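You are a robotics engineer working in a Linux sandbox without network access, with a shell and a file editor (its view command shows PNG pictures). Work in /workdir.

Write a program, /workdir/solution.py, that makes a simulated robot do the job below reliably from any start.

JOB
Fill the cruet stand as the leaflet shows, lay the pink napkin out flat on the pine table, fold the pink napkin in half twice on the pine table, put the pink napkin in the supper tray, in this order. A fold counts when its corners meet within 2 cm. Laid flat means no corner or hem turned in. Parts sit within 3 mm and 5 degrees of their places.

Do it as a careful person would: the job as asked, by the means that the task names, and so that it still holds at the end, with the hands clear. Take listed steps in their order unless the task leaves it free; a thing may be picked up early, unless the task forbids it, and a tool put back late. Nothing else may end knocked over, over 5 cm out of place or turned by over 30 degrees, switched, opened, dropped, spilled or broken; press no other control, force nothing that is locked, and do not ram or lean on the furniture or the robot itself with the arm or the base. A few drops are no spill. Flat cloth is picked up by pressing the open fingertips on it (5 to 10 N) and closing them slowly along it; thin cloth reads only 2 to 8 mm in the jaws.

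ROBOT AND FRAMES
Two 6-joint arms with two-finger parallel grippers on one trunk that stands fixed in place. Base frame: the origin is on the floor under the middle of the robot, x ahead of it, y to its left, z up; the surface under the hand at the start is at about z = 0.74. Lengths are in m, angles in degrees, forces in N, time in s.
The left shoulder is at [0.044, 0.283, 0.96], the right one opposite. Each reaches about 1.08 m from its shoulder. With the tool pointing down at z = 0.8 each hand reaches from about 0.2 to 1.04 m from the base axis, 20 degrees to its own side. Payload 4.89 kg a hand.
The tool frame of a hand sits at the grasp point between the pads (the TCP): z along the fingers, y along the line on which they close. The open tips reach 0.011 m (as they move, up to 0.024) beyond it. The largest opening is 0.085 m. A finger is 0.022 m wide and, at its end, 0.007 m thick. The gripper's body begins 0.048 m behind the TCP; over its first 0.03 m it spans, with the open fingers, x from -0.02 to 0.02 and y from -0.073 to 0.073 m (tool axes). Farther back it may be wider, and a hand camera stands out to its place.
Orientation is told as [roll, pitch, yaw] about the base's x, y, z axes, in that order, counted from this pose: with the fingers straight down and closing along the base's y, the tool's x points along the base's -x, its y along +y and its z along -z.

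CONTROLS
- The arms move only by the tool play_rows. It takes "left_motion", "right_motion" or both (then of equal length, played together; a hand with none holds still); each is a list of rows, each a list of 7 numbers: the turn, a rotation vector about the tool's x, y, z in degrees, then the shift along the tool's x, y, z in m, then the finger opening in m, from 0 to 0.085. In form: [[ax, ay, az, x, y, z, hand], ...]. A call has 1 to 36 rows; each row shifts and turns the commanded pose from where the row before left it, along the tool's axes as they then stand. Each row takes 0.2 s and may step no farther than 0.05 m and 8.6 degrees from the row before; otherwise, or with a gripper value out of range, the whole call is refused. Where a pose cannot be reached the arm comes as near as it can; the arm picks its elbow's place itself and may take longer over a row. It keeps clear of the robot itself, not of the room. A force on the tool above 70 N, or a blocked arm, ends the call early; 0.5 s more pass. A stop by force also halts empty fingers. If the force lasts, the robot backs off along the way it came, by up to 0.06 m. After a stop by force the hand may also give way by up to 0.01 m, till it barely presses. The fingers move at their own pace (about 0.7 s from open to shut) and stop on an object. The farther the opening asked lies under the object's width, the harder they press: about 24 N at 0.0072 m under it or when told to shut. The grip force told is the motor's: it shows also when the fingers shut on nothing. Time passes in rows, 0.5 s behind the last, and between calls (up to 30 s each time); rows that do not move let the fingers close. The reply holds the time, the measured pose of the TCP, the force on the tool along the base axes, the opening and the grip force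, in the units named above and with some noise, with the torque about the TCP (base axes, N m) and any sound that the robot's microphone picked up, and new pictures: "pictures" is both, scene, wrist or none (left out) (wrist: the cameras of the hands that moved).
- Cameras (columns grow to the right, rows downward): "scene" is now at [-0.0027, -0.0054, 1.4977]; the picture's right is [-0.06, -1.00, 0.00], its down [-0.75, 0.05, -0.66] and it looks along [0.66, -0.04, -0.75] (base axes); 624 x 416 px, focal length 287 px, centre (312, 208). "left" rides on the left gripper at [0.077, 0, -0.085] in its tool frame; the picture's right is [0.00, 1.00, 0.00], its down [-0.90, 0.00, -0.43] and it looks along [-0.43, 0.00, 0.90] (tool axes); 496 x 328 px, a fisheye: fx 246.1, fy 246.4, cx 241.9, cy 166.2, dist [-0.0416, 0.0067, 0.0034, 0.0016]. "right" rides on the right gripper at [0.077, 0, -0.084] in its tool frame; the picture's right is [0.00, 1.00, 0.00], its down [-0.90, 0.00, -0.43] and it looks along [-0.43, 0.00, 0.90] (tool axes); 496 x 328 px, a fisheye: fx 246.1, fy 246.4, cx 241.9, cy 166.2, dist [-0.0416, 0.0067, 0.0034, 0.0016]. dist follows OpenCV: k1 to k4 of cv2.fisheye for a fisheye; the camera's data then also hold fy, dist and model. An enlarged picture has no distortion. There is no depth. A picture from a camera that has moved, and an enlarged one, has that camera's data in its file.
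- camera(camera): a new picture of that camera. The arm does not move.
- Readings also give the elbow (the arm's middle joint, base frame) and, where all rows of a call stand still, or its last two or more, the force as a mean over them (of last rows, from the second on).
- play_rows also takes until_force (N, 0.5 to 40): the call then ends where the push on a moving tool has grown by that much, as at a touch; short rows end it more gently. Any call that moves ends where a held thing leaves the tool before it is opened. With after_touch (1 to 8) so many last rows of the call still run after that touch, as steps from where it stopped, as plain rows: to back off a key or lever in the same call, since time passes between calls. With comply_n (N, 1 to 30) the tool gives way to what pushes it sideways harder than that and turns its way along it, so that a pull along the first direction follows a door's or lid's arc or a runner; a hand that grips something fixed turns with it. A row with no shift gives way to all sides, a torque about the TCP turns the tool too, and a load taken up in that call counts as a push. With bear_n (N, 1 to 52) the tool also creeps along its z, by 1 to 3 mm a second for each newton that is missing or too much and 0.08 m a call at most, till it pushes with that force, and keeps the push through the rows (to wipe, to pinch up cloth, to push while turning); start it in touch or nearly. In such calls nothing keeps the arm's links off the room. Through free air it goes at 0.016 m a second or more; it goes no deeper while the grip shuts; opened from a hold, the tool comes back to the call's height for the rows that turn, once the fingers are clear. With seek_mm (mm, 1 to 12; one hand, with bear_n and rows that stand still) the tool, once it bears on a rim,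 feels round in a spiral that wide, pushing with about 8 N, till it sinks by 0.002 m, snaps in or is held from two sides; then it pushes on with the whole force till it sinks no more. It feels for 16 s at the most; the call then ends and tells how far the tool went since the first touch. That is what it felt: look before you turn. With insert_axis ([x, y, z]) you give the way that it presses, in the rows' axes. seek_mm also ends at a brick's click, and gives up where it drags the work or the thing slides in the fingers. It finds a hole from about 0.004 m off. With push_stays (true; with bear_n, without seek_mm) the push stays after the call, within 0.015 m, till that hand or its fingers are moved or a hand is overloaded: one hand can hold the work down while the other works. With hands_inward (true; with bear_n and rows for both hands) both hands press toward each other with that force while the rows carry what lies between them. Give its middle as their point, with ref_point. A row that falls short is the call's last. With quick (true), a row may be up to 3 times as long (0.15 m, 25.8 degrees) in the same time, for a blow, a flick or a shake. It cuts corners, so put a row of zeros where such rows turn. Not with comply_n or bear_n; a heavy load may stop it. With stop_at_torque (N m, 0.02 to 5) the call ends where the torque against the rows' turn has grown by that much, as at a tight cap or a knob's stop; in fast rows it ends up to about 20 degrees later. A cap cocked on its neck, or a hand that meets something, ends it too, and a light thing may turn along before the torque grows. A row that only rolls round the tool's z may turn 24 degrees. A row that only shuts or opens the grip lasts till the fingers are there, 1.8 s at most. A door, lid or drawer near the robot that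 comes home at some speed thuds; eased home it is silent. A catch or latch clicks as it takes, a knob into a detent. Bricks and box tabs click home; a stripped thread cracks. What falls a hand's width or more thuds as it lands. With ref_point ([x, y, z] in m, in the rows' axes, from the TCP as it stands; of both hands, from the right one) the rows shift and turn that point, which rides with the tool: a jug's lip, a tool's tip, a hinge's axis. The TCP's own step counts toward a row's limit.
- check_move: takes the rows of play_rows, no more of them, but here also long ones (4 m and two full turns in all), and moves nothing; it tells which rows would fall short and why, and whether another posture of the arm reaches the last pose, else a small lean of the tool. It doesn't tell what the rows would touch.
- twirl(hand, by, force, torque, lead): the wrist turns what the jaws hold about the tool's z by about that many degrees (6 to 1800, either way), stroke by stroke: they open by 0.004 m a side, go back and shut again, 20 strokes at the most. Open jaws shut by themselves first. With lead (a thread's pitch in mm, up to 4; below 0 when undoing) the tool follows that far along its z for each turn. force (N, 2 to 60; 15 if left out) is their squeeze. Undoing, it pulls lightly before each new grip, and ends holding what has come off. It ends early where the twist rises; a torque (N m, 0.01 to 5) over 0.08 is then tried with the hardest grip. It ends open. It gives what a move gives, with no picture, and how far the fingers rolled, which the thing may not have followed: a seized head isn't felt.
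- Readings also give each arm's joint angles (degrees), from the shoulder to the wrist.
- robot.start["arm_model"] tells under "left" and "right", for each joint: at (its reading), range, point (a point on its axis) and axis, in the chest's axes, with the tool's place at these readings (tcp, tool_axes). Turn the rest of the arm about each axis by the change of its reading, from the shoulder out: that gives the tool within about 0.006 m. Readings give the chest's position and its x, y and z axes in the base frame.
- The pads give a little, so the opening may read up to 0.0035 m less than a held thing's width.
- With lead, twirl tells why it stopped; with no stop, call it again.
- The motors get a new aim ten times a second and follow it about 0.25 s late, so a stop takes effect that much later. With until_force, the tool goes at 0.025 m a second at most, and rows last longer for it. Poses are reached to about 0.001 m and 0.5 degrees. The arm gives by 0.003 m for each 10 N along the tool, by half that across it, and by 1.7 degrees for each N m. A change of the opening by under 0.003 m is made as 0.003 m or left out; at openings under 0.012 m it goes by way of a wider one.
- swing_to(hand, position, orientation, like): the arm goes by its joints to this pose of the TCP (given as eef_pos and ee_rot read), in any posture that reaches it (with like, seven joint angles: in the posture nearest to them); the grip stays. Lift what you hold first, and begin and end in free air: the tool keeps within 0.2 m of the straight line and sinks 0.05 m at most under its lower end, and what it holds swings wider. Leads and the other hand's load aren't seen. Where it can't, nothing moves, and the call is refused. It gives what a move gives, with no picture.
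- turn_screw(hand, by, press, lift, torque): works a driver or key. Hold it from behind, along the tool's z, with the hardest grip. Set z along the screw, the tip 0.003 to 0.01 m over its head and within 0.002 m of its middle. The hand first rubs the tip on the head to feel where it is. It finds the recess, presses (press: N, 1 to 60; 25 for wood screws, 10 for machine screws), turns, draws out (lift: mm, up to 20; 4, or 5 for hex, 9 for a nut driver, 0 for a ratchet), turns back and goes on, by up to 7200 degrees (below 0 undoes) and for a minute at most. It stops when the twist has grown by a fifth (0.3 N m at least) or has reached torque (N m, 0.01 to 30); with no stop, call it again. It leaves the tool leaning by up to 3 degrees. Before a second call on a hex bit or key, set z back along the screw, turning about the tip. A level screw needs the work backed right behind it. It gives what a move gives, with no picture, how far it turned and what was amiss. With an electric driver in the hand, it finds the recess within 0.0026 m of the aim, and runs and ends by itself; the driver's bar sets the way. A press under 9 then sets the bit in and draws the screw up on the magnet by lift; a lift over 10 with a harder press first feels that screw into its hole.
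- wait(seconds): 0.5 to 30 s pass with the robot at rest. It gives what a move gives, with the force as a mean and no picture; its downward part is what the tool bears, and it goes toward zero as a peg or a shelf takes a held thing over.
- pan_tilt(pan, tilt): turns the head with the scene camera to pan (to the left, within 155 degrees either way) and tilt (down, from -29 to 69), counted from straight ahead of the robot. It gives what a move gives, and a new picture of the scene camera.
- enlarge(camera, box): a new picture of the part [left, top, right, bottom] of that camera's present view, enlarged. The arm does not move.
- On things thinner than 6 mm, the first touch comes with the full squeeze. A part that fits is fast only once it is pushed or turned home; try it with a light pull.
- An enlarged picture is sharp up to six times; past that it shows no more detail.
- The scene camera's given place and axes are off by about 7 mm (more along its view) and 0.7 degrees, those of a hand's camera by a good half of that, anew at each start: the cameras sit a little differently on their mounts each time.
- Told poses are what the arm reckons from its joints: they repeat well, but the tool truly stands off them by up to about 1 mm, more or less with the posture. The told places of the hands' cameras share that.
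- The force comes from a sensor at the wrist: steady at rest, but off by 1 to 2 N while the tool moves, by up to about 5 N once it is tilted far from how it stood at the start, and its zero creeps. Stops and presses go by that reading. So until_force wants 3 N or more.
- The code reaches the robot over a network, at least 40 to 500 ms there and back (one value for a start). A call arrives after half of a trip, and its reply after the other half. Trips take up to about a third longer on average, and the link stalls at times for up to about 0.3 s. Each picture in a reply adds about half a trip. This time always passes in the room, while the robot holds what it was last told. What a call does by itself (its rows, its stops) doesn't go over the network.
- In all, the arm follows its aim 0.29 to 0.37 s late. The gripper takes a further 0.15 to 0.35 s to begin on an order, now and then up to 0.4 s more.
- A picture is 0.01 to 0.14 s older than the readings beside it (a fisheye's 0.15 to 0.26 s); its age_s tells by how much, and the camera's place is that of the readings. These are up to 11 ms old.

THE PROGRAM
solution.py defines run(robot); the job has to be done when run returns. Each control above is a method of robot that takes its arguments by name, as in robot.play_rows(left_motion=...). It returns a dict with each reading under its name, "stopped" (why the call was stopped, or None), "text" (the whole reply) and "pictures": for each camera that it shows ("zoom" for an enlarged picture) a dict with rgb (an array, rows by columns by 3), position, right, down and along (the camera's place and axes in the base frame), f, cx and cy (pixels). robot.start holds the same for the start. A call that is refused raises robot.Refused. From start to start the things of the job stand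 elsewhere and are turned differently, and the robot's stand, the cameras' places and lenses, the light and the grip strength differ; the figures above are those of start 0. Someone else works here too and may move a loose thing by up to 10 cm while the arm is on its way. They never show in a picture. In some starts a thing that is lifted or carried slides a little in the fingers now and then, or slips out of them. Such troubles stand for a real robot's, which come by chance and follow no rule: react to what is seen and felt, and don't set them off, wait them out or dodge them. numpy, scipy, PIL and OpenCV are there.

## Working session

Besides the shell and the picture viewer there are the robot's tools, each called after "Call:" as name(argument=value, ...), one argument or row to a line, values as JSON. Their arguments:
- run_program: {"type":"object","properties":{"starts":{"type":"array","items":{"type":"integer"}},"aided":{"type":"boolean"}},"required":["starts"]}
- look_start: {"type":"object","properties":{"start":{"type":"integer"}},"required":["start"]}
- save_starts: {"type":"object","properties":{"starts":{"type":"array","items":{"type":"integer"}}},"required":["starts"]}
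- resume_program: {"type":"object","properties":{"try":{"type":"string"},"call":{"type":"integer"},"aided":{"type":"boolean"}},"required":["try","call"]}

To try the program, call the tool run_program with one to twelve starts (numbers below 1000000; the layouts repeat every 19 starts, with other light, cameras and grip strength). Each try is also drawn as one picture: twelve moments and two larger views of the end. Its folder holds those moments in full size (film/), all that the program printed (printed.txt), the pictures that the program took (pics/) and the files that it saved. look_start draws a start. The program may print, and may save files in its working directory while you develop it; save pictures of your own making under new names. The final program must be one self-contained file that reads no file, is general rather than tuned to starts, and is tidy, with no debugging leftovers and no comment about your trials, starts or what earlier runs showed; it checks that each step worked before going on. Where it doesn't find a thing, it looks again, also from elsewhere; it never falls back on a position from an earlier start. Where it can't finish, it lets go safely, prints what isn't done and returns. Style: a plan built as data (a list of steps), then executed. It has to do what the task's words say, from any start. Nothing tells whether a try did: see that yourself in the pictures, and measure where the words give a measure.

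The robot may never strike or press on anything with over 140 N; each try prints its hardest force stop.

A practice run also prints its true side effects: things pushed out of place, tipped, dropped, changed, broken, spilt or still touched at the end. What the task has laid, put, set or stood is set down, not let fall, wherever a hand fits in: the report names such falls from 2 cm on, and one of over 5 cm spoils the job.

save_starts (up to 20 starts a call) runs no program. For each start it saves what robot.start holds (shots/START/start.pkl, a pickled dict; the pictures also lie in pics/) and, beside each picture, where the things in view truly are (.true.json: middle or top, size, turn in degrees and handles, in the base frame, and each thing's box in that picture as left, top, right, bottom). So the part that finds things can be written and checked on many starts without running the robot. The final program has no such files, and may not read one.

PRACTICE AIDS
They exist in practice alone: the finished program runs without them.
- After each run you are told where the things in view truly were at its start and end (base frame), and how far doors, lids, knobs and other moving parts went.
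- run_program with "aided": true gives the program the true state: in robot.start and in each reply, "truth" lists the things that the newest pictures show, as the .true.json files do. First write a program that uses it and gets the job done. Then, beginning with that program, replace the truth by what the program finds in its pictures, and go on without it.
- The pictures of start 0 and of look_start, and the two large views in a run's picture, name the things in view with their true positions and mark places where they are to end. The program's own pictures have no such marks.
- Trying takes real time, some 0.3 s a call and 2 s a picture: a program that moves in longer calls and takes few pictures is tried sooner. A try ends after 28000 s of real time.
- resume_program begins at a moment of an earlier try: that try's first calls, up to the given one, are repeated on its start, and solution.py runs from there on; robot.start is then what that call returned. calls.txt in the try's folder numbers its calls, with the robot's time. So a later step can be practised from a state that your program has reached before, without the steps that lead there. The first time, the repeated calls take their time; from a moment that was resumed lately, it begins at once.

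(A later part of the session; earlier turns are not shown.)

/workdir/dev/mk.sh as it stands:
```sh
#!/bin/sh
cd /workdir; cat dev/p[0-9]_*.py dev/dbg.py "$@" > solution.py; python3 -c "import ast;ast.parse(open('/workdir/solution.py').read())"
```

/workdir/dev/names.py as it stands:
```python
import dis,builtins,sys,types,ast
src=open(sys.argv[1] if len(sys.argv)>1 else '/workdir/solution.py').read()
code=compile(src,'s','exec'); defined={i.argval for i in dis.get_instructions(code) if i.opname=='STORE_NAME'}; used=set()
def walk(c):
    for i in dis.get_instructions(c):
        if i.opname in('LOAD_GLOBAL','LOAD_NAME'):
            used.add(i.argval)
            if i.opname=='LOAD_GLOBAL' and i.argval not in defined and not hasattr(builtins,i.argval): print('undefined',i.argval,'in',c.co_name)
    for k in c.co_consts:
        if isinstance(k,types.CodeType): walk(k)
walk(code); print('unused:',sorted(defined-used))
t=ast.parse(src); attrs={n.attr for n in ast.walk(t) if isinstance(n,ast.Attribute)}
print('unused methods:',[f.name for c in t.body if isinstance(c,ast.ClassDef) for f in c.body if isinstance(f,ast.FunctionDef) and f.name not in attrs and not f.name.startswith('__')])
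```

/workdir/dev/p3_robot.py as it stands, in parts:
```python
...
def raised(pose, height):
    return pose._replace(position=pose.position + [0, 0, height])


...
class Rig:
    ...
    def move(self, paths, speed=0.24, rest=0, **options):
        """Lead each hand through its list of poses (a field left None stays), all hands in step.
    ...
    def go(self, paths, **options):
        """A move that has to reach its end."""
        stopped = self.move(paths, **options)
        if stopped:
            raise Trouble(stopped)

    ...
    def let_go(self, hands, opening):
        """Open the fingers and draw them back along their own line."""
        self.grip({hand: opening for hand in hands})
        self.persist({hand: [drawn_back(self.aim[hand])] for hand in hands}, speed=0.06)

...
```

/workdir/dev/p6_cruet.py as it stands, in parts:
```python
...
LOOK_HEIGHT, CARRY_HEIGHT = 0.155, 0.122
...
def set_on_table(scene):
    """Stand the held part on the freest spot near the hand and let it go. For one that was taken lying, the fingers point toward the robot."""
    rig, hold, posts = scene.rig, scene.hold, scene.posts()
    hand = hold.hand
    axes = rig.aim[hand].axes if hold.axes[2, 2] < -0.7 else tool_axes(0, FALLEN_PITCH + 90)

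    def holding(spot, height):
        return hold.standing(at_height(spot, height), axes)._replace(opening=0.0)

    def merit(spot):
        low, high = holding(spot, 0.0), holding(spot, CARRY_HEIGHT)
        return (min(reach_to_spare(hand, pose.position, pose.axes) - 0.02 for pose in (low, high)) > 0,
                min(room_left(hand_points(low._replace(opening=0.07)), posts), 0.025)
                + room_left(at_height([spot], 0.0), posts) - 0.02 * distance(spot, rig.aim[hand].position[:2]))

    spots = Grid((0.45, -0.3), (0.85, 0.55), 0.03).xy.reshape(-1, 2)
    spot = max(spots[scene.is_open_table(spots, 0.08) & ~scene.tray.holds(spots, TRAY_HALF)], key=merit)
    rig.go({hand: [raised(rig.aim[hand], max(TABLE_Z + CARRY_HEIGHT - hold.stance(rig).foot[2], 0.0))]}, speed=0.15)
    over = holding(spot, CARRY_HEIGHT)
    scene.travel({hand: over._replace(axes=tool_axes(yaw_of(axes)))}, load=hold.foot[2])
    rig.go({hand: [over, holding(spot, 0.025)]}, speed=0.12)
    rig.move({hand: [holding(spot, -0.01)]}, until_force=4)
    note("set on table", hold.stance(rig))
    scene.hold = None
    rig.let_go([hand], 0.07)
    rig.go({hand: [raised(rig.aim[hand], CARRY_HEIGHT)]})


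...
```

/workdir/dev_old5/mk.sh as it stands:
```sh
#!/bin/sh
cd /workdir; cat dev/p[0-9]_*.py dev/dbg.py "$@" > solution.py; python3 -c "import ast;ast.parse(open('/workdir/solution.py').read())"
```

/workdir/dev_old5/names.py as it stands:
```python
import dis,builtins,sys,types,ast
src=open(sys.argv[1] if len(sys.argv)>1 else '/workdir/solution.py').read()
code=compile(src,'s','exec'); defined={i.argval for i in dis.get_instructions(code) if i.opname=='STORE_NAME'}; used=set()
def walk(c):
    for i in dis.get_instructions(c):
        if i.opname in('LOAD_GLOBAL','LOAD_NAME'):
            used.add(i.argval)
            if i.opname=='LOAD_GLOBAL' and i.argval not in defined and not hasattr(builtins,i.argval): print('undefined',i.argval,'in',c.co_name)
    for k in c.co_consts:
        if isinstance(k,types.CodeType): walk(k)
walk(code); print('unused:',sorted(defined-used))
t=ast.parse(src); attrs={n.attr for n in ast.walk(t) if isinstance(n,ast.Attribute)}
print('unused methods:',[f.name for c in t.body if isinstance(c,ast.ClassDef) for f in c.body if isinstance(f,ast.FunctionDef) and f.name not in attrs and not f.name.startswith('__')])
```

Call:
run_program(
  starts=[8,9,2,3,4,10],
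  aided=true,
)

```text
start 8: the program ran to its end; ended at 127 s after 67 calls; force stops 0; side effects: none; picture: runs/049_start8/film.png
truly, at the start (base frame, m): cruet stand middle [0.857, 0.245, 0.779], turned 88.0 degrees; salt pot middle [0.755, 0.301, 0.773], turned -58.0 degrees; pepper pot middle [0.673, 0.173, 0.773], turned 31.0 degrees; vinegar bottle middle [0.612, 0.318, 0.789], turned -97.0 degrees; oil bottle middle [0.652, 0.05, 0.789], turned 93.0 degrees; mustard pot middle [0.534, 0.359, 0.761], turned 156.0 degrees; mustard lid middle [0.884, 0.067, 0.753], turned 44.0 degrees; pink napkin middle [0.667, -0.105, 0.76], its own corners [[0.669, -0.018, 0.741], [0.739, -0.109, 0.741], [0.617, -0.198, 0.741], [0.544, -0.1, 0.741]], 24% lying open; pine table top [0.8, -0.07, 0.74], turned -90.0 degrees; supper tray top [0.732, -0.38, 0.744], turned -107.0 degrees; supper tray middle [0.732, -0.38, 0.749], turned -107.0 degrees
truly, at the end (base frame, m): cruet stand middle [0.857, 0.245, 0.779], turned 88.0 degrees; salt pot middle [0.857, 0.146, 0.781], turned -45.0 degrees; pepper pot middle [0.673, 0.173, 0.773], turned 31.0 degrees; vinegar bottle middle [0.612, 0.318, 0.789], turned -97.0 degrees; oil bottle middle [0.652, 0.05, 0.789], turned 93.0 degrees; mustard pot middle [0.534, 0.359, 0.761], turned 156.0 degrees; mustard lid middle [0.884, 0.067, 0.753], turned 44.0 degrees; pink napkin middle [0.667, -0.105, 0.76], its own corners [[0.669, -0.018, 0.741], [0.739, -0.109, 0.741], [0.617, -0.198, 0.741], [0.544, -0.1, 0.741]], 24% lying open; pine table top [0.8, -0.07, 0.74], turned -90.0 degrees; supper tray top [0.732, -0.38, 0.744], turned -107.0 degrees
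[]

start 9: the program ran to its end; ended at 173 s after 86 calls; force stops 0; side effects: none; picture: runs/049_start9/film.png
truly, at the start (base frame, m): cruet stand middle [0.822, 0.24, 0.779], turned 71.0 degrees; salt pot middle [0.599, 0.257, 0.773], turned -67.0 degrees; pepper pot middle [0.619, 0.36, 0.773], turned 115.0 degrees; vinegar bottle middle [0.683, 0.481, 0.789], turned -63.0 degrees; oil bottle middle [0.626, 0.076, 0.789], turned 74.0 degrees; mustard pot middle [0.614, 0.437, 0.761], turned -121.0 degrees; mustard lid middle [0.504, 0.373, 0.753], turned -22.0 degrees; pink napkin middle [0.692, -0.046, 0.758], its own corners [[0.682, 0.04, 0.741], [0.766, -0.027, 0.741], [0.656, -0.159, 0.741], [0.554, -0.06, 0.741]], 27% lying open; pine table top [0.8, -0.02, 0.74], turned -90.0 degrees; supper tray top [0.772, -0.305, 0.744], turned -81.0 degrees; supper tray middle [0.772, -0.305, 0.749], turned -81.0 degrees
truly, at the end (base frame, m): cruet stand middle [0.822, 0.24, 0.779], turned 71.0 degrees; salt pot middle [0.599, 0.257, 0.773], turned -67.0 degrees; pepper pot middle [0.808, 0.188, 0.781], turned 154.0 degrees; vinegar bottle middle [0.683, 0.481, 0.789], turned -63.0 degrees; oil bottle middle [0.626, 0.076, 0.789], turned 74.0 degrees; mustard pot middle [0.614, 0.437, 0.761], turned -121.0 degrees; mustard lid middle [0.504, 0.373, 0.753], turned -22.0 degrees; pink napkin middle [0.692, -0.046, 0.758], its own corners [[0.682, 0.04, 0.741], [0.766, -0.027, 0.741], [0.656, -0.159, 0.741], [0.554, -0.06, 0.741]], 27% lying open; pine table top [0.8, -0.02, 0.74], turned -90.0 degrees; supper tray top [0.772, -0.305, 0.744], turned -81.0 degrees
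[]

start 2: the program ran to its end; ended at 187 s after 86 calls; force stops 0; side effects: none; picture: runs/049_start2/film.png
truly, at the start (base frame, m): cruet stand middle [0.713, 0.416, 0.779], turned 89.0 degrees; salt pot middle [0.601, 0.253, 0.773], turned -48.0 degrees; pepper pot middle [0.54, 0.557, 0.773], turned -32.0 degrees; vinegar bottle middle [0.464, 0.532, 0.789], turned -45.0 degrees; oil bottle middle [0.411, 0.429, 0.789], turned -55.0 degrees; mustard pot middle [0.421, 0.288, 0.761], turned 2.0 degrees; mustard lid middle [0.605, 0.428, 0.753], turned -136.0 degrees; pink napkin middle [0.521, 0.106, 0.76], its own corners [[0.561, 0.167, 0.741], [0.575, 0.04, 0.743], [0.431, 0.024, 0.741], [0.403, 0.149, 0.741]], 25% lying open; pine table top [0.7, 0.08, 0.74], turned -90.0 degrees; supper tray top [0.681, -0.297, 0.744], turned -73.0 degrees; supper tray middle [0.681, -0.297, 0.749], turned -73.0 degrees
truly, at the end (base frame, m): cruet stand middle [0.713, 0.416, 0.779], turned 89.0 degrees; salt pot middle [0.601, 0.253, 0.773], turned -48.0 degrees; pepper pot middle [0.54, 0.557, 0.773], turned -32.0 degrees; vinegar bottle middle [0.715, 0.41, 0.797], turned -44.0 degrees; oil bottle middle [0.411, 0.429, 0.789], turned -55.0 degrees; mustard pot middle [0.421, 0.288, 0.761], turned 2.0 degrees; mustard lid middle [0.605, 0.428, 0.753], turned -136.0 degrees; pink napkin middle [0.521, 0.106, 0.76], its own corners [[0.561, 0.167, 0.741], [0.575, 0.04, 0.743], [0.431, 0.024, 0.741], [0.403, 0.149, 0.741]], 25% lying open; pine table top [0.7, 0.08, 0.74], turned -90.0 degrees; supper tray top [0.681, -0.297, 0.744], turned -73.0 degrees
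Could not set the vinegar bottle in its place in the cruet stand: the left hand fell short.
[]

start 3: the program ran to its end; ended at 170 s after 86 calls; force stops 0; side effects: none; picture: runs/049_start3/film.png
truly, at the start (base frame, m): cruet stand middle [0.678, 0.243, 0.779], turned -39.0 degrees; salt pot middle [0.854, 0.368, 0.773], turned -83.0 degrees; pepper pot middle [0.689, 0.415, 0.773], turned 114.0 degrees; vinegar bottle middle [0.779, 0.458, 0.789], turned 138.0 degrees; oil bottle middle [0.543, 0.388, 0.789], turned -88.0 degrees; mustard pot middle [0.509, 0.248, 0.761], turned -17.0 degrees; mustard lid middle [0.605, 0.483, 0.753], turned 15.0 degrees; pink napkin middle [0.675, -0.011, 0.758], its own corners [[0.689, 0.09, 0.741], [0.753, -0.003, 0.741], [0.625, -0.128, 0.741], [0.542, -0.003, 0.741]], 27% lying open; pine table top [0.8, 0.03, 0.74], turned -90.0 degrees; supper tray top [0.765, -0.349, 0.744], turned -72.0 degrees; supper tray middle [0.765, -0.349, 0.749], turned -72.0 degrees
truly, at the end (base frame, m): cruet stand middle [0.678, 0.243, 0.779], turned -40.0 degrees; salt pot middle [0.854, 0.368, 0.773], turned -83.0 degrees; pepper pot middle [0.689, 0.415, 0.773], turned 114.0 degrees; vinegar bottle middle [0.779, 0.458, 0.789], turned 138.0 degrees; oil bottle middle [0.71, 0.211, 0.797], turned -67.0 degrees; mustard pot middle [0.509, 0.248, 0.761], turned -17.0 degrees; mustard lid middle [0.605, 0.483, 0.753], turned 15.0 degrees; pink napkin middle [0.675, -0.011, 0.758], its own corners [[0.689, 0.09, 0.741], [0.753, -0.003, 0.741], [0.625, -0.128, 0.741], [0.542, -0.003, 0.741]], 27% lying open; pine table top [0.8, 0.03, 0.74], turned -90.0 degrees; supper tray top [0.765, -0.349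, 0.744], turned -72.0 degrees
[]

start 4: the program ran to its end; ended at 136 s after 67 calls; force stops 0; side effects: none; picture: runs/049_start4/film.png
truly, at the start (base frame, m): cruet stand middle [0.784, 0.389, 0.779], turned -109.0 degrees; salt pot middle [0.591, 0.169, 0.773], turned -102.0 degrees; pepper pot middle [0.583, 0.302, 0.773], turned 34.0 degrees; vinegar bottle middle [0.543, 0.388, 0.789], turned -69.0 degrees; oil bottle middle [0.605, 0.377, 0.789], turned 178.0 degrees; mustard pot middle [0.623, 0.569, 0.761], turned 112.0 degrees; mustard lid middle [0.455, 0.445, 0.753], turned -162.0 degrees; pink napkin middle [0.556, 0.035, 0.76], its own corners [[0.59, 0.12, 0.741], [0.626, 0.009, 0.741], [0.524, -0.072, 0.741], [0.423, 0.09, 0.741]], 30% lying open; pine table top [0.75, 0.03, 0.74], turned -90.0 degrees; supper tray top [0.707, -0.247, 0.744], turned -99.0 degrees; supper tray middle [0.707, -0.247, 0.749], turned -99.0 degrees
truly, at the end (base frame, m): cruet stand middle [0.784, 0.388, 0.779], turned -109.0 degrees; salt pot middle [0.591, 0.169, 0.773], turned -102.0 degrees; pepper pot middle [0.583, 0.302, 0.773], turned 34.0 degrees; vinegar bottle middle [0.543, 0.388, 0.789], turned -69.0 degrees; oil bottle middle [0.605, 0.377, 0.789], turned 178.0 degrees; mustard pot middle [0.75, 0.297, 0.769], turned 96.0 degrees; mustard lid middle [0.455, 0.445, 0.753], turned -162.0 degrees; pink napkin middle [0.556, 0.035, 0.76], its own corners [[0.59, 0.12, 0.741], [0.626, 0.009, 0.741], [0.524, -0.072, 0.741], [0.423, 0.09, 0.741]], 30% lying open; pine table top [0.75, 0.03, 0.74], turned -90.0 degrees; supper tray top [0.707, -0.247, 0.744], turned -99.0 degrees
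[]

start 10: the program ran to its end; ended at 167 s after 86 calls; force stops 0; side effects: none; picture: runs/049_start10/film.png
truly, at the start (base frame, m): cruet stand middle [0.786, 0.172, 0.779], turned -93.0 degrees; salt pot middle [0.529, 0.266, 0.773], turned 67.0 degrees; pepper pot middle [0.682, 0.272, 0.773], turned 39.0 degrees; vinegar bottle middle [0.487, 0.14, 0.789], turned -157.0 degrees; oil bottle middle [0.584, 0.035, 0.789], turned 106.0 degrees; mustard pot middle [0.519, 0.354, 0.761], turned -43.0 degrees; mustard lid middle [0.499, 0.064, 0.753], turned -114.0 degrees; pink napkin middle [0.618, -0.11, 0.759], its own corners [[0.664, -0.044, 0.741], [0.677, -0.149, 0.741], [0.505, -0.168, 0.741], [0.518, -0.013, 0.741]], 29% lying open; pine table top [0.75, -0.07, 0.74], turned -90.0 degrees; supper tray top [0.736, -0.369, 0.744], turned -69.0 degrees; cruet leaflet middle [0.985, 0.164, 0.873], turned -91.0 degrees; supper tray middle [0.736, -0.369, 0.749], turned -69.0 degrees
truly, at the end (base frame, m): cruet stand middle [0.786, 0.172, 0.779], turned -93.0 degrees; salt pot middle [0.529, 0.266, 0.773], turned 67.0 degrees; pepper pot middle [0.682, 0.272, 0.773], turned 39.0 degrees; vinegar bottle middle [0.487, 0.14, 0.789], turned -157.0 degrees; oil bottle middle [0.779, 0.127, 0.797], turned 64.0 degrees; mustard pot middle [0.519, 0.354, 0.761], turned -43.0 degrees; mustard lid middle [0.499, 0.064, 0.753], turned -114.0 degrees; pink napkin middle [0.618, -0.11, 0.759], its own corners [[0.664, -0.044, 0.741], [0.677, -0.149, 0.741], [0.505, -0.168, 0.741], [0.518, -0.013, 0.741]], 29% lying open; pine table top [0.75, -0.07, 0.74], turned -90.0 degrees; supper tray top [0.736, -0.369, 0.744], turned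 -69.0 degrees
[]
```

```bash
cd /workdir; for s in 8 9 2 3 4 10; do echo "=== $s"; cut -c1-200 runs/049_start$s/log.txt | grep "calibrated\|truth\|set on\|fallen\|PRINT\|grip\|stop\|seated\|look " | grep -v "force on the tool changed"; done; grep -n "fell short\|short" runs/049_start2/moves.txt | cut -c1-250; sed -n '/^5[0-9] /p' runs/049_start2/moves.txt | cut -c1-200
```

```text
=== 8
[0 0s sim0] STEP look over the table
[20 112s sim26] calibrated 0.9772992 [ 0.3771 -0.3786 -0.1818]
[24 140s sim26] STEP look over the table
[26 147s sim60] look salt pot [0.7554 0.3014 0.74  ] 0.9737
[31 157s sim69] grip salt pot 0.0319
[42 182s sim84] truth {'name': 'salt pot', 'centre': [0.705, 0.488, 0.773], 'size': [0.032, 0.032, 0.067], 'yaw': -45.0, 'tilt': 0, 'foot_top_z': [0.74, 0.807]}
[42 182s sim84] STEP look over the table
[44 189s sim91] look salt pot [0.7059 0.4882 0.74  ] 0.9298
[49 198s sim100] grip salt pot 0.0316
[65 233s sim121] seated salt pot [-0.0005 -0.0003  0.    ] 0.9231
[65 233s sim121] PRINT []
=== 9
[0 0s sim0] STEP look over the table
[20 118s sim26] calibrated 0.97094035 [0.0169 0.6034 0.7088]
[24 147s sim26] STEP look over the table
[26 154s sim60] look pepper pot [0.6194 0.3598 0.74  ] 0.9298
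[31 164s sim70] grip pepper pot 0.0315
[42 189s sim85] truth {'name': 'pepper pot', 'centre': [0.725, 0.38, 0.756], 'size': [0.032, 0.032, 0.067], 'yaw': 76.0, 'tilt': 90, 'foot_top_z': [0.739, 0.773]}
[42 189s sim85] STEP look over the table
[44 197s sim92] fallen Stance(foot=array([0.695 , 0.3854, 0.756 ]), axes=array([[ 0.    ,  0.1736,  0.9848],
[49 211s sim105] grip pepper pot 0.032
[53 233s sim119] set on table Stance(foot=array([0.6292, 0.3603, 0.7392]), axes=array([[-1.    , -0.0078,  0.0035],
[63 256s sim136] look pepper pot [0.6293 0.3603 0.74  ] 0.9561
[68 268s sim146] grip pepper pot 0.032
[84 301s sim167] seated pepper pot [ 0.0004 -0.0003  0.    ] 0.8974
[84 301s sim167] PRINT []
=== 2
[0 0s sim0] STEP look over the table
[20 121s sim30] calibrated 0.95252013 [ 0.0744 -0.6459 -0.1601]
[24 151s sim30] STEP look over the table
[26 158s sim66] look vinegar bottle [0.4647 0.5323 0.74  ] 0.9375
[31 166s sim75] grip vinegar bottle 0.0184
[42 196s sim94] truth {'name': 'vinegar bottle', 'centre': [0.698, 0.105, 0.758], 'size': [0.036, 0.036, 0.098], 'yaw': -111.0, 'tilt': 90, 'foot_top_z': [0.732, 0.783]}
[42 196s sim94] STEP look over the table
[44 203s sim102] fallen Stance(foot=array([0.7445, 0.0904, 0.758 ]), axes=array([[-0.    , -0.342 , -0.9397],
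[49 219s sim117] grip vinegar bottle 0.0352
[53 238s sim128] set on table Stance(foot=array([ 0.5403, -0.0595,  0.7405]), axes=array([[-1.    , -0.0005, -0.0017],
[56 243s sim133] PRINT Could not set the vinegar bottle in its place in the cruet stand: the left hand fell short.
[63 264s sim149] look vinegar bottle [ 0.5405 -0.0592  0.74  ] 0.9236
[68 273s sim158] grip vinegar bottle 0.0184
[84 311s sim181] seated vinegar bottle [-0.0001 -0.0003  0.    ] 0.8519
[84 311s sim181] PRINT []
=== 3
[0 0s sim0] STEP look over the table
[20 118s sim27] calibrated 0.9811981 [-0.2727 -0.2448  0.4023]
[24 149s sim27] STEP look over the table
[26 156s sim62] look oil bottle [0.5429 0.3886 0.74  ] 0.9653
[31 164s sim70] grip oil bottle 0.0189
[42 191s sim86] truth {'name': 'oil bottle', 'centre': [0.536, 0.104, 0.758], 'size': [0.036, 0.036, 0.098], 'yaw': -36.0, 'tilt': 90, 'foot_top_z': [0.732, 0.783]}
[42 191s sim86] STEP look over the table
[44 199s sim93] fallen Stance(foot=array([0.5636, 0.1434, 0.758 ]), axes=array([[-0.    ,  0.8192, -0.5736],
[49 212s sim106] grip oil bottle 0.0355
[53 232s sim118] set on table Stance(foot=array([0.5398, 0.1503, 0.7403]), axes=array([[-1.    , -0.0018,  0.0035],
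[63 255s sim135] look oil bottle [0.54   0.1495 0.74  ] 0.9514
[68 264s sim143] grip oil bottle 0.0182
[84 299s sim164] seated oil bottle [-0.001  -0.0014  0.    ] 0.9537
[84 299s sim164] PRINT []
=== 4
[0 0s sim0] STEP look over the table
[20 120s sim28] calibrated 0.9808341 [ 0.8325  1.4372 -0.5058]
[24 151s sim28] STEP look over the table
[26 157s sim64] look mustard pot [0.6231 0.5685 0.74  ] 0.9649
[31 170s sim75] grip mustard pot 0.0396
[42 196s sim90] truth {'name': 'mustard pot', 'centre': [0.613, 0.566, 0.761], 'size': [0.04, 0.04, 0.042], 'yaw': 96.0, 'tilt': 0, 'foot_top_z': [0.74, 0.782]}
[42 196s sim90] STEP look over the table
[44 203s sim97] look mustard pot [0.6129 0.566  0.74  ] 0.9649
[49 215s sim108] grip mustard pot 0.0396
[65 252s sim130] seated mustard pot [ 0.0004 -0.0004  0.    ] 0.9487
[65 252s sim130] PRINT []
=== 10
[0 0s sim0] STEP look over the table
[20 120s sim27] calibrated 0.97809637 [-0.3579 -0.3014  0.142 ]
[24 149s sim27] STEP look over the table
[26 157s sim64] look oil bottle [0.5835 0.0356 0.74  ] 0.9236
[31 165s sim71] grip oil bottle 0.0189
[35 176s sim78]   stop stopped in row 4 (left hand): the arm was blocked; the commanded pose is now the measured one []
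[37 179s sim81]   stop stopped in row 3 (left hand): the arm was blocked; the commanded pose is now the measured one []
[42 188s sim86] truth {'name': 'oil bottle', 'centre': [0.647, 0.399, 0.758], 'size': [0.036, 0.036, 0.098], 'yaw': 150.0, 'tilt': 90, 'foot_top_z': [0.732, 0.784]}
[42 188s sim86] STEP look over the table
[44 194s sim92] fallen Stance(foot=array([0.6697, 0.4408, 0.758 ]), axes=array([[-0.   ,  0.866, -0.5  ],
[49 208s sim105] grip oil bottle 0.0355
[53 227s sim117] set on table Stance(foot=array([0.6004, 0.4216, 0.7391]), axes=array([[-0.9999, -0.0094,  0.0036],
[63 248s sim133] look oil bottle [0.5997 0.4212 0.74  ] 0.9722
[68 257s sim140] grip oil bottle 0.0184
[84 291s sim161] seated oil bottle [-0.0007  0.0004  0.    ] 0.963
[84 291s sim161] PRINT []
50 t119.7 play_rows left_motion=4 L [0.71, 0.1007, 0.8726] [0.2, -29.5, -20.1] F[-0.4, -0.4, -1.6] w0.0352 g43.1 
51 t122.8 play_rows left_motion=11 L [0.5502, -0.0598, 0.8988] [0.1, 0.4, 0.1] F[0.1, 0.2, -1.0] w0.0352 g42.9 
52 t126.2 play_rows left_motion=13 L [0.5508, -0.0598, 0.8005] [0.0, 60.2, -0.2] F[0.9, -0.3, -0.3] w0.0352 g43.1 
53 t128.4 play_rows left_motion=1 until_force=4 L [0.5507, -0.0595, 0.7767] [0.0, 60.3, -0.2] F[0.8, -0.3, 2.0] w0.0352 g43.5 stopped in row 1 (left hand): the force on the tool changed by as much as 
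54 t130.1 play_rows left_motion=1 L [0.5507, -0.0596, 0.7767] [0.0, 60.3, -0.2] F[0.7, -0.1, 0.6] w0.0704 g0.1 
55 t131.5 play_rows left_motion=3 L [0.5805, -0.0595, 0.7931] [0.0, 60.2, -0.2] F[0.6, -0.1, 0.8] w0.0704 g0.0 
56 t133.0 play_rows left_motion=3 L [0.5793, -0.0592, 0.8745] [-0.2, 59.8, -0.3] F[0.9, -0.3, 0.4] w0.0704 g0.0 
57 t135.5 play_rows left_motion=8 L [0.5791, -0.0588, 0.8997] [0.0, 0.5, 0.2] F[0.6, 0.2, -0.5] w0.0704 g0.0 
58 t140.8 play_rows left_motion=22 L [0.3984, 0.5391, 1.1014] [0.0, 0.4, 0.2] F[0.6, -0.1, -0.1] w0.0704 g0.0 
59 t140.8 enlarge camera=scene box=[97, 111, 291, 261]  
```

```bash
cd /workdir; python3 - <<'E'
p='dev/p6_cruet.py'; s=open(p).read()
s=s.replace('''    rig.let_go([hand], 0.07)
    rig.go({hand: [raised(rig.aim[hand], CARRY_HEIGHT)]})
''','''    rig.let_go([hand], 0.07)
    rig.move({hand: [raised(rig.aim[hand], CARRY_HEIGHT)]})
''')
open(p,'w').write(s)
E
sh dev/mk.sh; python3 dev/names.py
```

```text
unused: ['START', '__doc__', 'jaws', 'snapshot']
unused methods: []
```

Call:
run_program(
  starts=[2,3,4,5,6,12],
  aided=true,
)

```text
start 2: the program ran to its end; ended at 583 s after 338 calls; force stops 0; side effects: none; picture: runs/050_start2/film.png
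truly, at the start (base frame, m): cruet stand middle [0.713, 0.416, 0.779], turned 89.0 degrees; salt pot middle [0.601, 0.253, 0.773], turned -48.0 degrees; pepper pot middle [0.54, 0.557, 0.773], turned -32.0 degrees; vinegar bottle middle [0.464, 0.532, 0.789], turned -45.0 degrees; oil bottle middle [0.411, 0.429, 0.789], turned -55.0 degrees; mustard pot middle [0.421, 0.288, 0.761], turned 2.0 degrees; mustard lid middle [0.605, 0.428, 0.753], turned -136.0 degrees; pink napkin middle [0.521, 0.106, 0.76], its own corners [[0.561, 0.167, 0.741], [0.575, 0.04, 0.743], [0.431, 0.024, 0.741], [0.403, 0.149, 0.741]], 25% lying open; pine table top [0.7, 0.08, 0.74], turned -90.0 degrees; supper tray top [0.681, -0.297, 0.744], turned -73.0 degrees; supper tray middle [0.681, -0.297, 0.749], turned -73.0 degrees
truly, at the end (base frame, m): cruet stand middle [0.713, 0.416, 0.779], turned 89.0 degrees; salt pot middle [0.714, 0.318, 0.781], turned -48.0 degrees; pepper pot middle [0.714, 0.362, 0.781], turned -102.0 degrees; vinegar bottle middle [0.714, 0.409, 0.797], turned -45.0 degrees; oil bottle middle [0.717, 0.459, 0.797], turned -5.0 degrees; mustard pot middle [0.718, 0.511, 0.769], turned 52.0 degrees; mustard lid middle [0.718, 0.511, 0.796], turned -56.0 degrees; pink napkin middle [0.679, -0.299, 0.747], its own corners [[0.59, -0.249, 0.749], [0.589, -0.243, 0.745], [0.592, -0.243, 0.746], [0.592, -0.25, 0.748]], 26% lying open; pine table top [0.7, 0.08, 0.74], turned -90.0 degrees; supper tray top [0.681, -0.297, 0.744], turned -73.0 degrees
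The job is done.

start 3: the program ran to its end; ended at 576 s after 363 calls; force stops 0; side effects: none; picture: runs/050_start3/film.png
truly, at the start (base frame, m): cruet stand middle [0.678, 0.243, 0.779], turned -39.0 degrees; salt pot middle [0.854, 0.368, 0.773], turned -83.0 degrees; pepper pot middle [0.689, 0.415, 0.773], turned 114.0 degrees; vinegar bottle middle [0.779, 0.458, 0.789], turned 138.0 degrees; oil bottle middle [0.543, 0.388, 0.789], turned -88.0 degrees; mustard pot middle [0.509, 0.248, 0.761], turned -17.0 degrees; mustard lid middle [0.605, 0.483, 0.753], turned 15.0 degrees; pink napkin middle [0.675, -0.011, 0.758], its own corners [[0.689, 0.09, 0.741], [0.753, -0.003, 0.741], [0.625, -0.128, 0.741], [0.542, -0.003, 0.741]], 27% lying open; pine table top [0.8, 0.03, 0.74], turned -90.0 degrees; supper tray top [0.765, -0.349, 0.744], turned -72.0 degrees; supper tray middle [0.765, -0.349, 0.749], turned -72.0 degrees
truly, at the end (base frame, m): cruet stand middle [0.678, 0.243, 0.779], turned -39.0 degrees; salt pot middle [0.599, 0.303, 0.781], turned -83.0 degrees; pepper pot middle [0.634, 0.274, 0.781], turned 94.0 degrees; vinegar bottle middle [0.673, 0.244, 0.797], turned -172.0 degrees; oil bottle middle [0.71, 0.213, 0.797], turned -97.0 degrees; mustard pot middle [0.749, 0.18, 0.769], turned -17.0 degrees; mustard lid middle [0.749, 0.18, 0.796], turned -15.0 degrees; pink napkin middle [0.763, -0.346, 0.746], its own corners [[0.669, -0.296, 0.746], [0.673, -0.3, 0.747], [0.673, -0.296, 0.747], [0.67, -0.297, 0.745]], 27% lying open; pine table top [0.8, 0.03, 0.74], turned -90.0 degrees; supper tray top [0.765, -0.349, 0.744], turned -72.0 degrees
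The job is done.

start 4: the program ran to its end; ended at 267 s after 150 calls; force stops 0; side effects: none; picture: runs/050_start4/film.png
truly, at the start (base frame, m): cruet stand middle [0.784, 0.389, 0.779], turned -109.0 degrees; salt pot middle [0.591, 0.169, 0.773], turned -102.0 degrees; pepper pot middle [0.583, 0.302, 0.773], turned 34.0 degrees; vinegar bottle middle [0.543, 0.388, 0.789], turned -69.0 degrees; oil bottle middle [0.605, 0.377, 0.789], turned 178.0 degrees; mustard pot middle [0.623, 0.569, 0.761], turned 112.0 degrees; mustard lid middle [0.455, 0.445, 0.753], turned -162.0 degrees; pink napkin middle [0.556, 0.035, 0.76], its own corners [[0.59, 0.12, 0.741], [0.626, 0.009, 0.741], [0.524, -0.072, 0.741], [0.423, 0.09, 0.741]], 30% lying open; pine table top [0.75, 0.03, 0.74], turned -90.0 degrees; supper tray top [0.707, -0.247, 0.744], turned -99.0 degrees; supper tray middle [0.707, -0.247, 0.749], turned -99.0 degrees
truly, at the end (base frame, m): cruet stand middle [0.784, 0.389, 0.779], turned -109.0 degrees; salt pot middle [0.811, 0.482, 0.781], turned -31.0 degrees; pepper pot middle [0.542, 0.318, 0.756], turned 69.0 degrees; vinegar bottle middle [0.543, 0.387, 0.789], turned -69.0 degrees; oil bottle middle [0.605, 0.377, 0.789], turned 178.0 degrees; mustard pot middle [0.623, 0.569, 0.761], turned 112.0 degrees; mustard lid middle [0.455, 0.445, 0.753], turned -162.0 degrees; pink napkin middle [0.556, 0.035, 0.76], its own corners [[0.59, 0.12, 0.741], [0.626, 0.009, 0.741], [0.524, -0.072, 0.741], [0.423, 0.09, 0.741]], 30% lying open; pine table top [0.75, 0.03, 0.74], turned -90.0 degrees; supper tray top [0.707, -0.247, 0.744], turned -99.0 degrees
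Could not set the pepper pot in its place in the cruet stand: stopped in row 5 (left hand): the held thing left the tool; the commanded pose is now the measured one.
Could not set the pepper pot in its place in the cruet stand: the fingers met something on their way down to the pepper pot.
Could not set the pepper pot in its place in the cruet stand: the pepper pot is not where it was.
Could not set the pepper pot in its place in the cruet stand: the fingers met something on their way down to the pepper pot.
Not done: set the pepper pot in its place in the cruet stand; set the vinegar bottle in its place in the cruet stand; set the oil bottle in its place in the cruet stand; set the mustard pot in its place in the cruet stand; set the mustard lid in its place in the cruet stand; make room for the napkin; lay the napkin out flat; fold the napkin in half; fold the napkin in half again; turn the napkin's open corner to the table's edge; put the tray back, if it was moved aside; put the napkin in the tray.

start 5: the program ran to its end; ended at 685 s after 345 calls; force stops 0; side effects: none; picture: runs/050_start5/film.png
truly, at the start (base frame, m): cruet stand middle [0.718, 0.204, 0.779], turned -103.0 degrees; salt pot middle [0.527, 0.038, 0.773], turned -116.0 degrees; pepper pot middle [0.402, 0.215, 0.773], turned -14.0 degrees; vinegar bottle middle [0.544, 0.417, 0.789], turned 176.0 degrees; oil bottle middle [0.737, 0.413, 0.789], turned -83.0 degrees; mustard pot middle [0.599, 0.203, 0.761], turned -162.0 degrees; mustard lid middle [0.48, 0.256, 0.753], turned 9.0 degrees; pink napkin middle [0.533, -0.117, 0.757], its own corners [[0.555, -0.04, 0.741], [0.612, -0.12, 0.741], [0.481, -0.241, 0.741], [0.393, -0.103, 0.741]], 28% lying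 open; pine table top [0.7, -0.07, 0.74], turned -90.0 degrees; supper tray top [0.573, -0.448, 0.744], turned -95.0 degrees; supper tray middle [0.573, -0.448, 0.749], turned -95.0 degrees
truly, at the end (base frame, m): cruet stand middle [0.718, 0.204, 0.779], turned -103.0 degrees; salt pot middle [0.737, 0.3, 0.781], turned -116.0 degrees; pepper pot middle [0.726, 0.257, 0.781], turned -94.0 degrees; vinegar bottle middle [0.717, 0.209, 0.797], turned 166.0 degrees; oil bottle middle [0.705, 0.161, 0.797], turned -44.0 degrees; mustard pot middle [0.693, 0.111, 0.769], turned -125.0 degrees; mustard lid middle [0.693, 0.112, 0.796], turned 79.0 degrees; pink napkin middle [0.579, -0.446, 0.747], its own corners [[0.51, -0.365, 0.745], [0.514, -0.368, 0.75], [0.51, -0.37, 0.746], [0.512, -0.373, 0.746]], 26% lying open; pine table top [0.7, -0.07, 0.74], turned -90.0 degrees; supper tray top [0.573, -0.448, 0.744], turned -95.0 degrees; supper tray middle [0.573, -0.448, 0.749], turned -95.0 degrees
The job is done.

start 6: the program ran to its end; ended at 573 s after 366 calls; force stops 0; side effects: none; picture: runs/050_start6/film.png
truly, at the start (base frame, m): cruet stand middle [0.635, 0.605, 0.779], turned -177.0 degrees; salt pot middle [0.622, 0.341, 0.773], turned 23.0 degrees; pepper pot middle [0.533, 0.337, 0.773], turned -124.0 degrees; vinegar bottle middle [0.748, 0.352, 0.789], turned -137.0 degrees; oil bottle middle [0.49, 0.405, 0.789], turned -150.0 degrees; mustard pot middle [0.595, 0.198, 0.761], turned -23.0 degrees; mustard lid middle [0.804, 0.514, 0.753], turned 21.0 degrees; pink napkin middle [0.563, 0.046, 0.757], its own corners [[0.566, 0.133, 0.741], [0.643, 0.051, 0.741], [0.529, -0.07, 0.741], [0.421, 0.07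, 0.741]], 31% lying open; pine table top [0.75, 0.08, 0.74], turned -90.0 degrees; supper tray top [0.627, -0.288, 0.744], turned -67.0 degrees; supper tray middle [0.627, -0.288, 0.749], turned -67.0 degrees
truly, at the end (base frame, m): cruet stand middle [0.634, 0.605, 0.779], turned -177.0 degrees; salt pot middle [0.73, 0.613, 0.781], turned 26.0 degrees; pepper pot middle [0.687, 0.609, 0.781], turned -94.0 degrees; vinegar bottle middle [0.637, 0.609, 0.797], turned 143.0 degrees; oil bottle middle [0.588, 0.605, 0.797], turned -180.0 degrees; mustard pot middle [0.537, 0.602, 0.769], turned -79.0 degrees; mustard lid middle [0.536, 0.602, 0.796], turned 25.0 degrees; pink napkin middle [0.624, -0.289, 0.746], its own corners [[0.525, -0.256, 0.751], [0.525, -0.253, 0.745], [0.526, -0.25, 0.745], [0.528, -0.252, 0.75]], 27% lying open; pine table top [0.75, 0.08, 0.74], turned -90.0 degrees; supper tray top [0.627, -0.288, 0.744], turned -67.0 degrees
Could not set the pepper pot in its place in the cruet stand: the pepper pot does not sit in its place.
Could not set the pepper pot in its place in the cruet stand: the pepper pot is not where it was.
The job is done.

start 12: the program ran to its end; ended at 714 s after 410 calls; force stops 0; side effects: none; picture: runs/050_start12/film.png
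truly, at the start (base frame, m): cruet stand middle [0.866, 0.33, 0.779], turned -87.0 degrees; salt pot middle [0.518, 0.385, 0.773], turned 47.0 degrees; pepper pot middle [0.494, 0.29, 0.773], turned 113.0 degrees; vinegar bottle middle [0.644, 0.221, 0.789], turned 23.0 degrees; oil bottle middle [0.587, 0.585, 0.789], turned 160.0 degrees; mustard pot middle [0.767, 0.505, 0.761], turned 52.0 degrees; mustard lid middle [0.724, 0.338, 0.753], turned 99.0 degrees; pink napkin middle [0.632, 0.04, 0.757], its own corners [[0.674, 0.115, 0.741], [0.702, 0.001, 0.741], [0.546, -0.039, 0.741], [0.516, 0.092, 0.743]], 26% lying open; pine table top [0.8, 0.08, 0.74], turned -90.0 degrees; supper tray top [0.64, -0.259, 0.744], turned -90.0 degrees; supper tray middle [0.64, -0.259, 0.749], turned -90.0 degrees; cruet leaflet middle [1.036, 0.263, 0.873], turned -93.0 degrees
truly, at the end (base frame, m): cruet stand middle [0.866, 0.33, 0.779], turned -87.0 degrees; salt pot middle [0.858, 0.428, 0.781], turned 46.0 degrees; pepper pot middle [0.86, 0.383, 0.781], turned 53.0 degrees; vinegar bottle middle [0.863, 0.334, 0.797], turned 23.0 degrees; oil bottle middle [0.866, 0.285, 0.797], turned -150.0 degrees; mustard pot middle [0.867, 0.234, 0.769], turned 1.0 degrees; mustard lid middle [0.867, 0.234, 0.796], turned 19.0 degrees; pink napkin middle [0.636, -0.259, 0.747], its own corners [[0.566, -0.184, 0.75], [0.569, -0.186, 0.748], [0.573, -0.181, 0.746], [0.566, -0.177, 0.745]], 26% lying open; pine table top [0.8, 0.08, 0.74], turned -90.0 degrees; supper tray top [0.64, -0.259, 0.744], turned -90.0 degrees
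The job is done.
```

```bash
cd /workdir; cat dev/p7_*.py
```

```text
# ---------------------------------------------------------------- seeing the napkin

NAPKIN, STRIPE_WIDTH = 0.312, 0.018
CLOTH_CELL = 0.001

# inward: the unit vector that halves the corner; merit: over OPEN_CORNER for a true corner that lies open.
Corner = namedtuple("Corner", "tip inward merit")
OPEN_CORNER = 0.45


def meeting_point(first, second):
    """Where the straight lines through two sets of points cross."""
    normals = [np.linalg.svd(points - points.mean(0))[2][1] for points in (first, second)]
    if abs(np.linalg.det(normals)) < 0.3:
        return (first[0] + second[0]) / 2
    return np.linalg.solve(normals, [normal @ points.mean(0) for normal, points in zip(normals, (first, second))])


class Cloth:
    """The napkin from above: its patch on a fine map, its outline in steps of 1 mm, and its corners."""

    def __init__(self, grid, mask, pink):
        self.grid, self.mask, self.pink = grid, mask, pink
        self.area = float(mask.sum()) * grid.cell ** 2
        self.centre = grid.xy[mask].mean(0)
        contour = max(cv2.findContours(mask.astype(np.uint8), cv2.RETR_EXTERNAL, cv2.CHAIN_APPROX_NONE)[0], key=len)
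        points = ndimage.gaussian_filter1d(grid.places(contour[:, 0]), 1.5, axis=0, mode="wrap")
        if cv2.contourArea(points.astype(np.float32), oriented=True) < 0:
            points = points[::-1]
        points = np.vstack([points, points[:1]])
        length = np.append(0, np.cumsum(np.linalg.norm(np.diff(points, axis=0), axis=1)))
        self.outline = np.column_stack([np.interp(np.arange(0, length[-1], 0.001), length, column) for column in points.T])
        self.corners = self._find_corners()

    def _stretch(self, start, first, last):
        """The outline from so many to so many mm beyond a point of it; counter-clockwise if they are positive."""
        return self.outline[(start + np.arange(first, last, np.sign(last - first))) % len(self.outline)]

    def _angles(self, span):
        ahead, behind = (np.roll(self.outline, shift, 0) - self.outline for shift in (-span, span))
        return np.degrees(np.arctan2(behind[:, 1], behind[:, 0]) - np.arctan2(ahead[:, 1], ahead[:, 0])) % 360

    def _stripe_match(self, index, way):
        """How well the outline on one side of a point shows a hem's first stripe."""
        hem = self._stretch(index, 0, 110 * way)
        along = way * (self._stretch(index, 3 * way, 113 * way) - self._stretch(index, -3 * way, 107 * way))
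        inside = hem + 0.005 * along[:, ::-1] * [-1, 1] / np.linalg.norm(along, axis=1, keepdims=True)
        pink = sample(self.pink, self.grid.pixels(inside))
        return float(max(pink[start:start + 12].mean() for start in range(46, 68)) - 2 * pink[6:40].mean() - 0.5 * pink[90:].mean())

    def _find_corners(self):
        near, far = self._angles(12), self._angles(40)
        blunt = (2 * near + far) / 3
        corners = []
        for index in np.flatnonzero((blunt == ndimage.minimum_filter1d(blunt, 41, mode="wrap")) & (blunt < 135)):
            sides = [self._stretch(index, 4 * way, 22 * way) for way in (1, -1)]
            tip = meeting_point(*sides)
            tip = tip if distance(tip, self.outline[index]) < 0.004 else self.outline[index]
            inward = unit(sum(unit(side[-1] - tip) for side in sides))
            square = np.exp(-((near[index] - 93) / 35) ** 2 - ((far[index] - 86) / 35) ** 2)
            stripes = np.mean([max(self._stripe_match(index, way), 0.0) for way in (1, -1)])
            corners.append(Corner(tip, inward, float(0.4 * square + 0.3 * stripes + 0.3 * square * stripes)))
        return sorted(corners, key=lambda corner: -corner.merit)

    def quad(self):
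        """The corners of the four straight lines that fit the outline: near left, near right, far right, far left."""
        centre, size, angle = cv2.minAreaRect(self.outline.astype(np.float32))
        turns = round(angle / 90)
        box, half = Frame(np.array(centre), angle - 90 * turns), np.array(size[::-1] if turns % 2 else size) / 2
        x, y = (box.to_local(self.outline) / half).T
        sides = [self.outline[(outward > 0) & (np.abs(along) < 0.7)] for outward, along in ((y, x), (-x, y), (-y, x), (x, y))]
        if min(map(len, sides)) < 5:
            return np.roll(box.corners(half), -1, 0)
        return np.array([meeting_point(*pair) for pair in zip(sides, sides[1:] + sides[:1])])

    def sides(self):
        """The lengths of the quad's near, right, far and left side."""
        quad = self.quad()
        return np.linalg.norm(np.roll(quad, -1, 0) - quad, axis=1)

    def quad_corners(self):
        return [Corner(tip, unit(unit(after - tip) + unit(before - tip)), 1.0)
                for before, tip, after in zip(*(np.roll(self.quad(), shift, 0) for shift in (1, 0, -1)))]

    def first_stripe(self, side):
        """How far in from this side of the quad (0 is the near one, 1 the right) the first stripe runs along it."""
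        start, end, after, before = np.roll(self.quad(), -side, 0)
        depths = np.arange(0.035, 0.105, 0.001)
        points = np.linspace(start, end, 40)[:, None] + depths[:, None] * unit(after + before - start - end)
        return float(depths[ndimage.gaussian_filter1d(sample(self.pink, self.grid.pixels(points)).mean(0), 5).argmax()])

    def stray(self):
        """How far each point of the outline lies from the quad."""
        polygon = self.quad().astype(np.float32)
        return np.abs([cv2.pointPolygonTest(polygon, tuple(point), True) for point in self.outline])

    def front(self, yaw):
        """The two points, left and right, that lie farthest apart with room for a finger on the side that looks against this yaw."""
        frame, lanes = Frame(self.centre, yaw), np.arange(-0.22, 0.22, 0.002)
        depth, across = frame.to_local(self.outline).T
        within = np.abs(across - lanes[:, None]) < 0.002
        near, far = np.where(within, depth, 1.0).min(1), np.where(within, depth, -1.0).max(1)
        leading = np.flatnonzero((ndimage.maximum_filter1d(near, 29) < depth.min() + 0.025) & (far - near > 0.065))
        return frame.to_base(np.column_stack([near, lanes])[leading[[-1, 0]]] if len(leading) else np.zeros((2, 2)))

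    def area_beside(self, other):
        """How much of this patch lies well outside another."""
        covered = sample(morph(other.mask, cv2.MORPH_DILATE, 10).astype(np.float32), other.grid.pixels(self.grid.xy[self.mask]))
        return float(np.sum(covered < 0.5)) * self.grid.cell ** 2

    def is_folded(self, times, play):
        """Whether the outline is that of the napkin laid flat and then folded in half so many times."""
        wanted = NAPKIN / np.array([(1, 1), (1, 2), (2, 2)][times] * 2)
        misfit = min(np.abs(np.roll(self.sides(), turn) - wanted - 0.002).max() for turn in (0, 1))
        turned_in = max(np.linalg.norm(self.outline - tip, axis=1).min() for tip in self.quad())
        note("  shape?", times, mm(self.sides()), mm(np.percentile(self.stray(), [88, 100])), mm(turned_in))
        if times:
            return misfit < play and np.percentile(self.stray(), 88) < 0.7 * play
        return misfit < play and self.stray().max() < play and turned_in < play


def look_at_napkin(scene, around, reach=0.24):
    """The napkin as the scene camera sees it past the arms, or None."""
    rig = scene.rig
    view = rig.close_up("scene", box_around(around, reach))
    sight = Sight([view])
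    grid = Grid.around(around, reach + 0.04, CLOTH_CELL)
    solids = [solid for hand in HANDS for solid in rig.arm_solids(hand) + hand_solids(rig.pose(hand), 0.004)]
    solids += stand_contents(scene.stand, scene.seated) if scene.stand else []
    hidden, _ = view.from_above(grid, 0.002, covered_by(view, solids))
    allowed = scene.is_open_table(grid.xy) | scene.is_open_table(grid.xy + [0.02, 0.0])
    mask = cloth_mask(sight, grid, 0.002, allowed & (hidden < 0.5))
    cloth = None if mask is None else Cloth(grid, mask, sight.map(grid, ["pink"], 0.002))
    show_cloth(view, cloth)
    return cloth


def cloth_in_close_view(view, wood, grid):
    """The cells that are bluer than the wood round them, which glare makes paler in places."""
    tint, seen = view.from_above(grid, 0.002, log_colours(cv2.GaussianBlur(view.rgb, (0, 0), 0.6)) - wood)
    blue = cv2.GaussianBlur(tint[..., 2], (0, 0), 1.5)
    low = np.clip(cv2.erode(blue, disc(9)), 0.0, 0.2)
    high = np.clip(cv2.dilate(blue, disc(9)), low + 0.18, 0.45)
    return seen & (tint[..., 2] > np.maximum((low + high) / 2, 0.17)) & (tint[..., 1] > -0.36)


def sight_corner(scene, hand, corner, reach):
    """The napkin's corner within reach of this one, as the hand's camera sees it now; or None."""
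    view, grid = scene.rig.picture(hand), Grid.around(corner.tip, reach + 0.05, CLOTH_CELL)
    hidden, _ = view.from_above(grid, 0.002, covered_by(view, finger_solids(scene.rig.pose(hand))))
    pale = cloth_in_close_view(view, scene.wood[hand], grid) & (hidden < 0.5) & scene.is_open_table(grid.xy)
    labels, count = ndimage.label(morph(pale, cv2.MORPH_OPEN, 1))
    inside = np.linalg.norm(grid.xy - corner.tip - 0.03 * corner.inward, axis=-1) < 0.03
    amounts = ndimage.sum(inside, labels, np.arange(1, count + 1)) * grid.cell ** 2
    if not count or amounts.max() < 0.0002:
        show_corner(view, grid, None, corner, None)
        return None
    patch = Cloth(grid, ndimage.binary_fill_holes(labels == 1 + amounts.argmax()), np.zeros(grid.shape, np.float32))
    fitting = [found for found in patch.corners if distance(found.tip, corner.tip) < reach and found.inward @ corner.inward > 0.7]
    found = min(fitting, key=lambda found: found.tip @ corner.inward + 0.3 * distance(found.tip, corner.tip), default=None)
    show_corner(view, grid, patch, corner, found)
    return found


def stripe_ahead(view, frame, height):
    """How far ahead of the frame's middle, along its first axis, the view shows a stripe run across."""
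    lane = Grid((0.005, -0.01), (0.085, 0.01), 0.0005)
    redness = log_colours(sample(view.rgb, view.project(at_height(frame.to_base(lane.xy), height))))[..., 1].mean(1)
    width = int(STRIPE_WIDTH / lane.cell)
    pattern = np.concatenate([-np.ones(width // 3), np.full(width, 2 / 3), -np.ones(width // 3)])
    return lane.low[0] + (np.correlate(redness, pattern).argmax() + (len(pattern) - 1) / 2) * lane.cell
```

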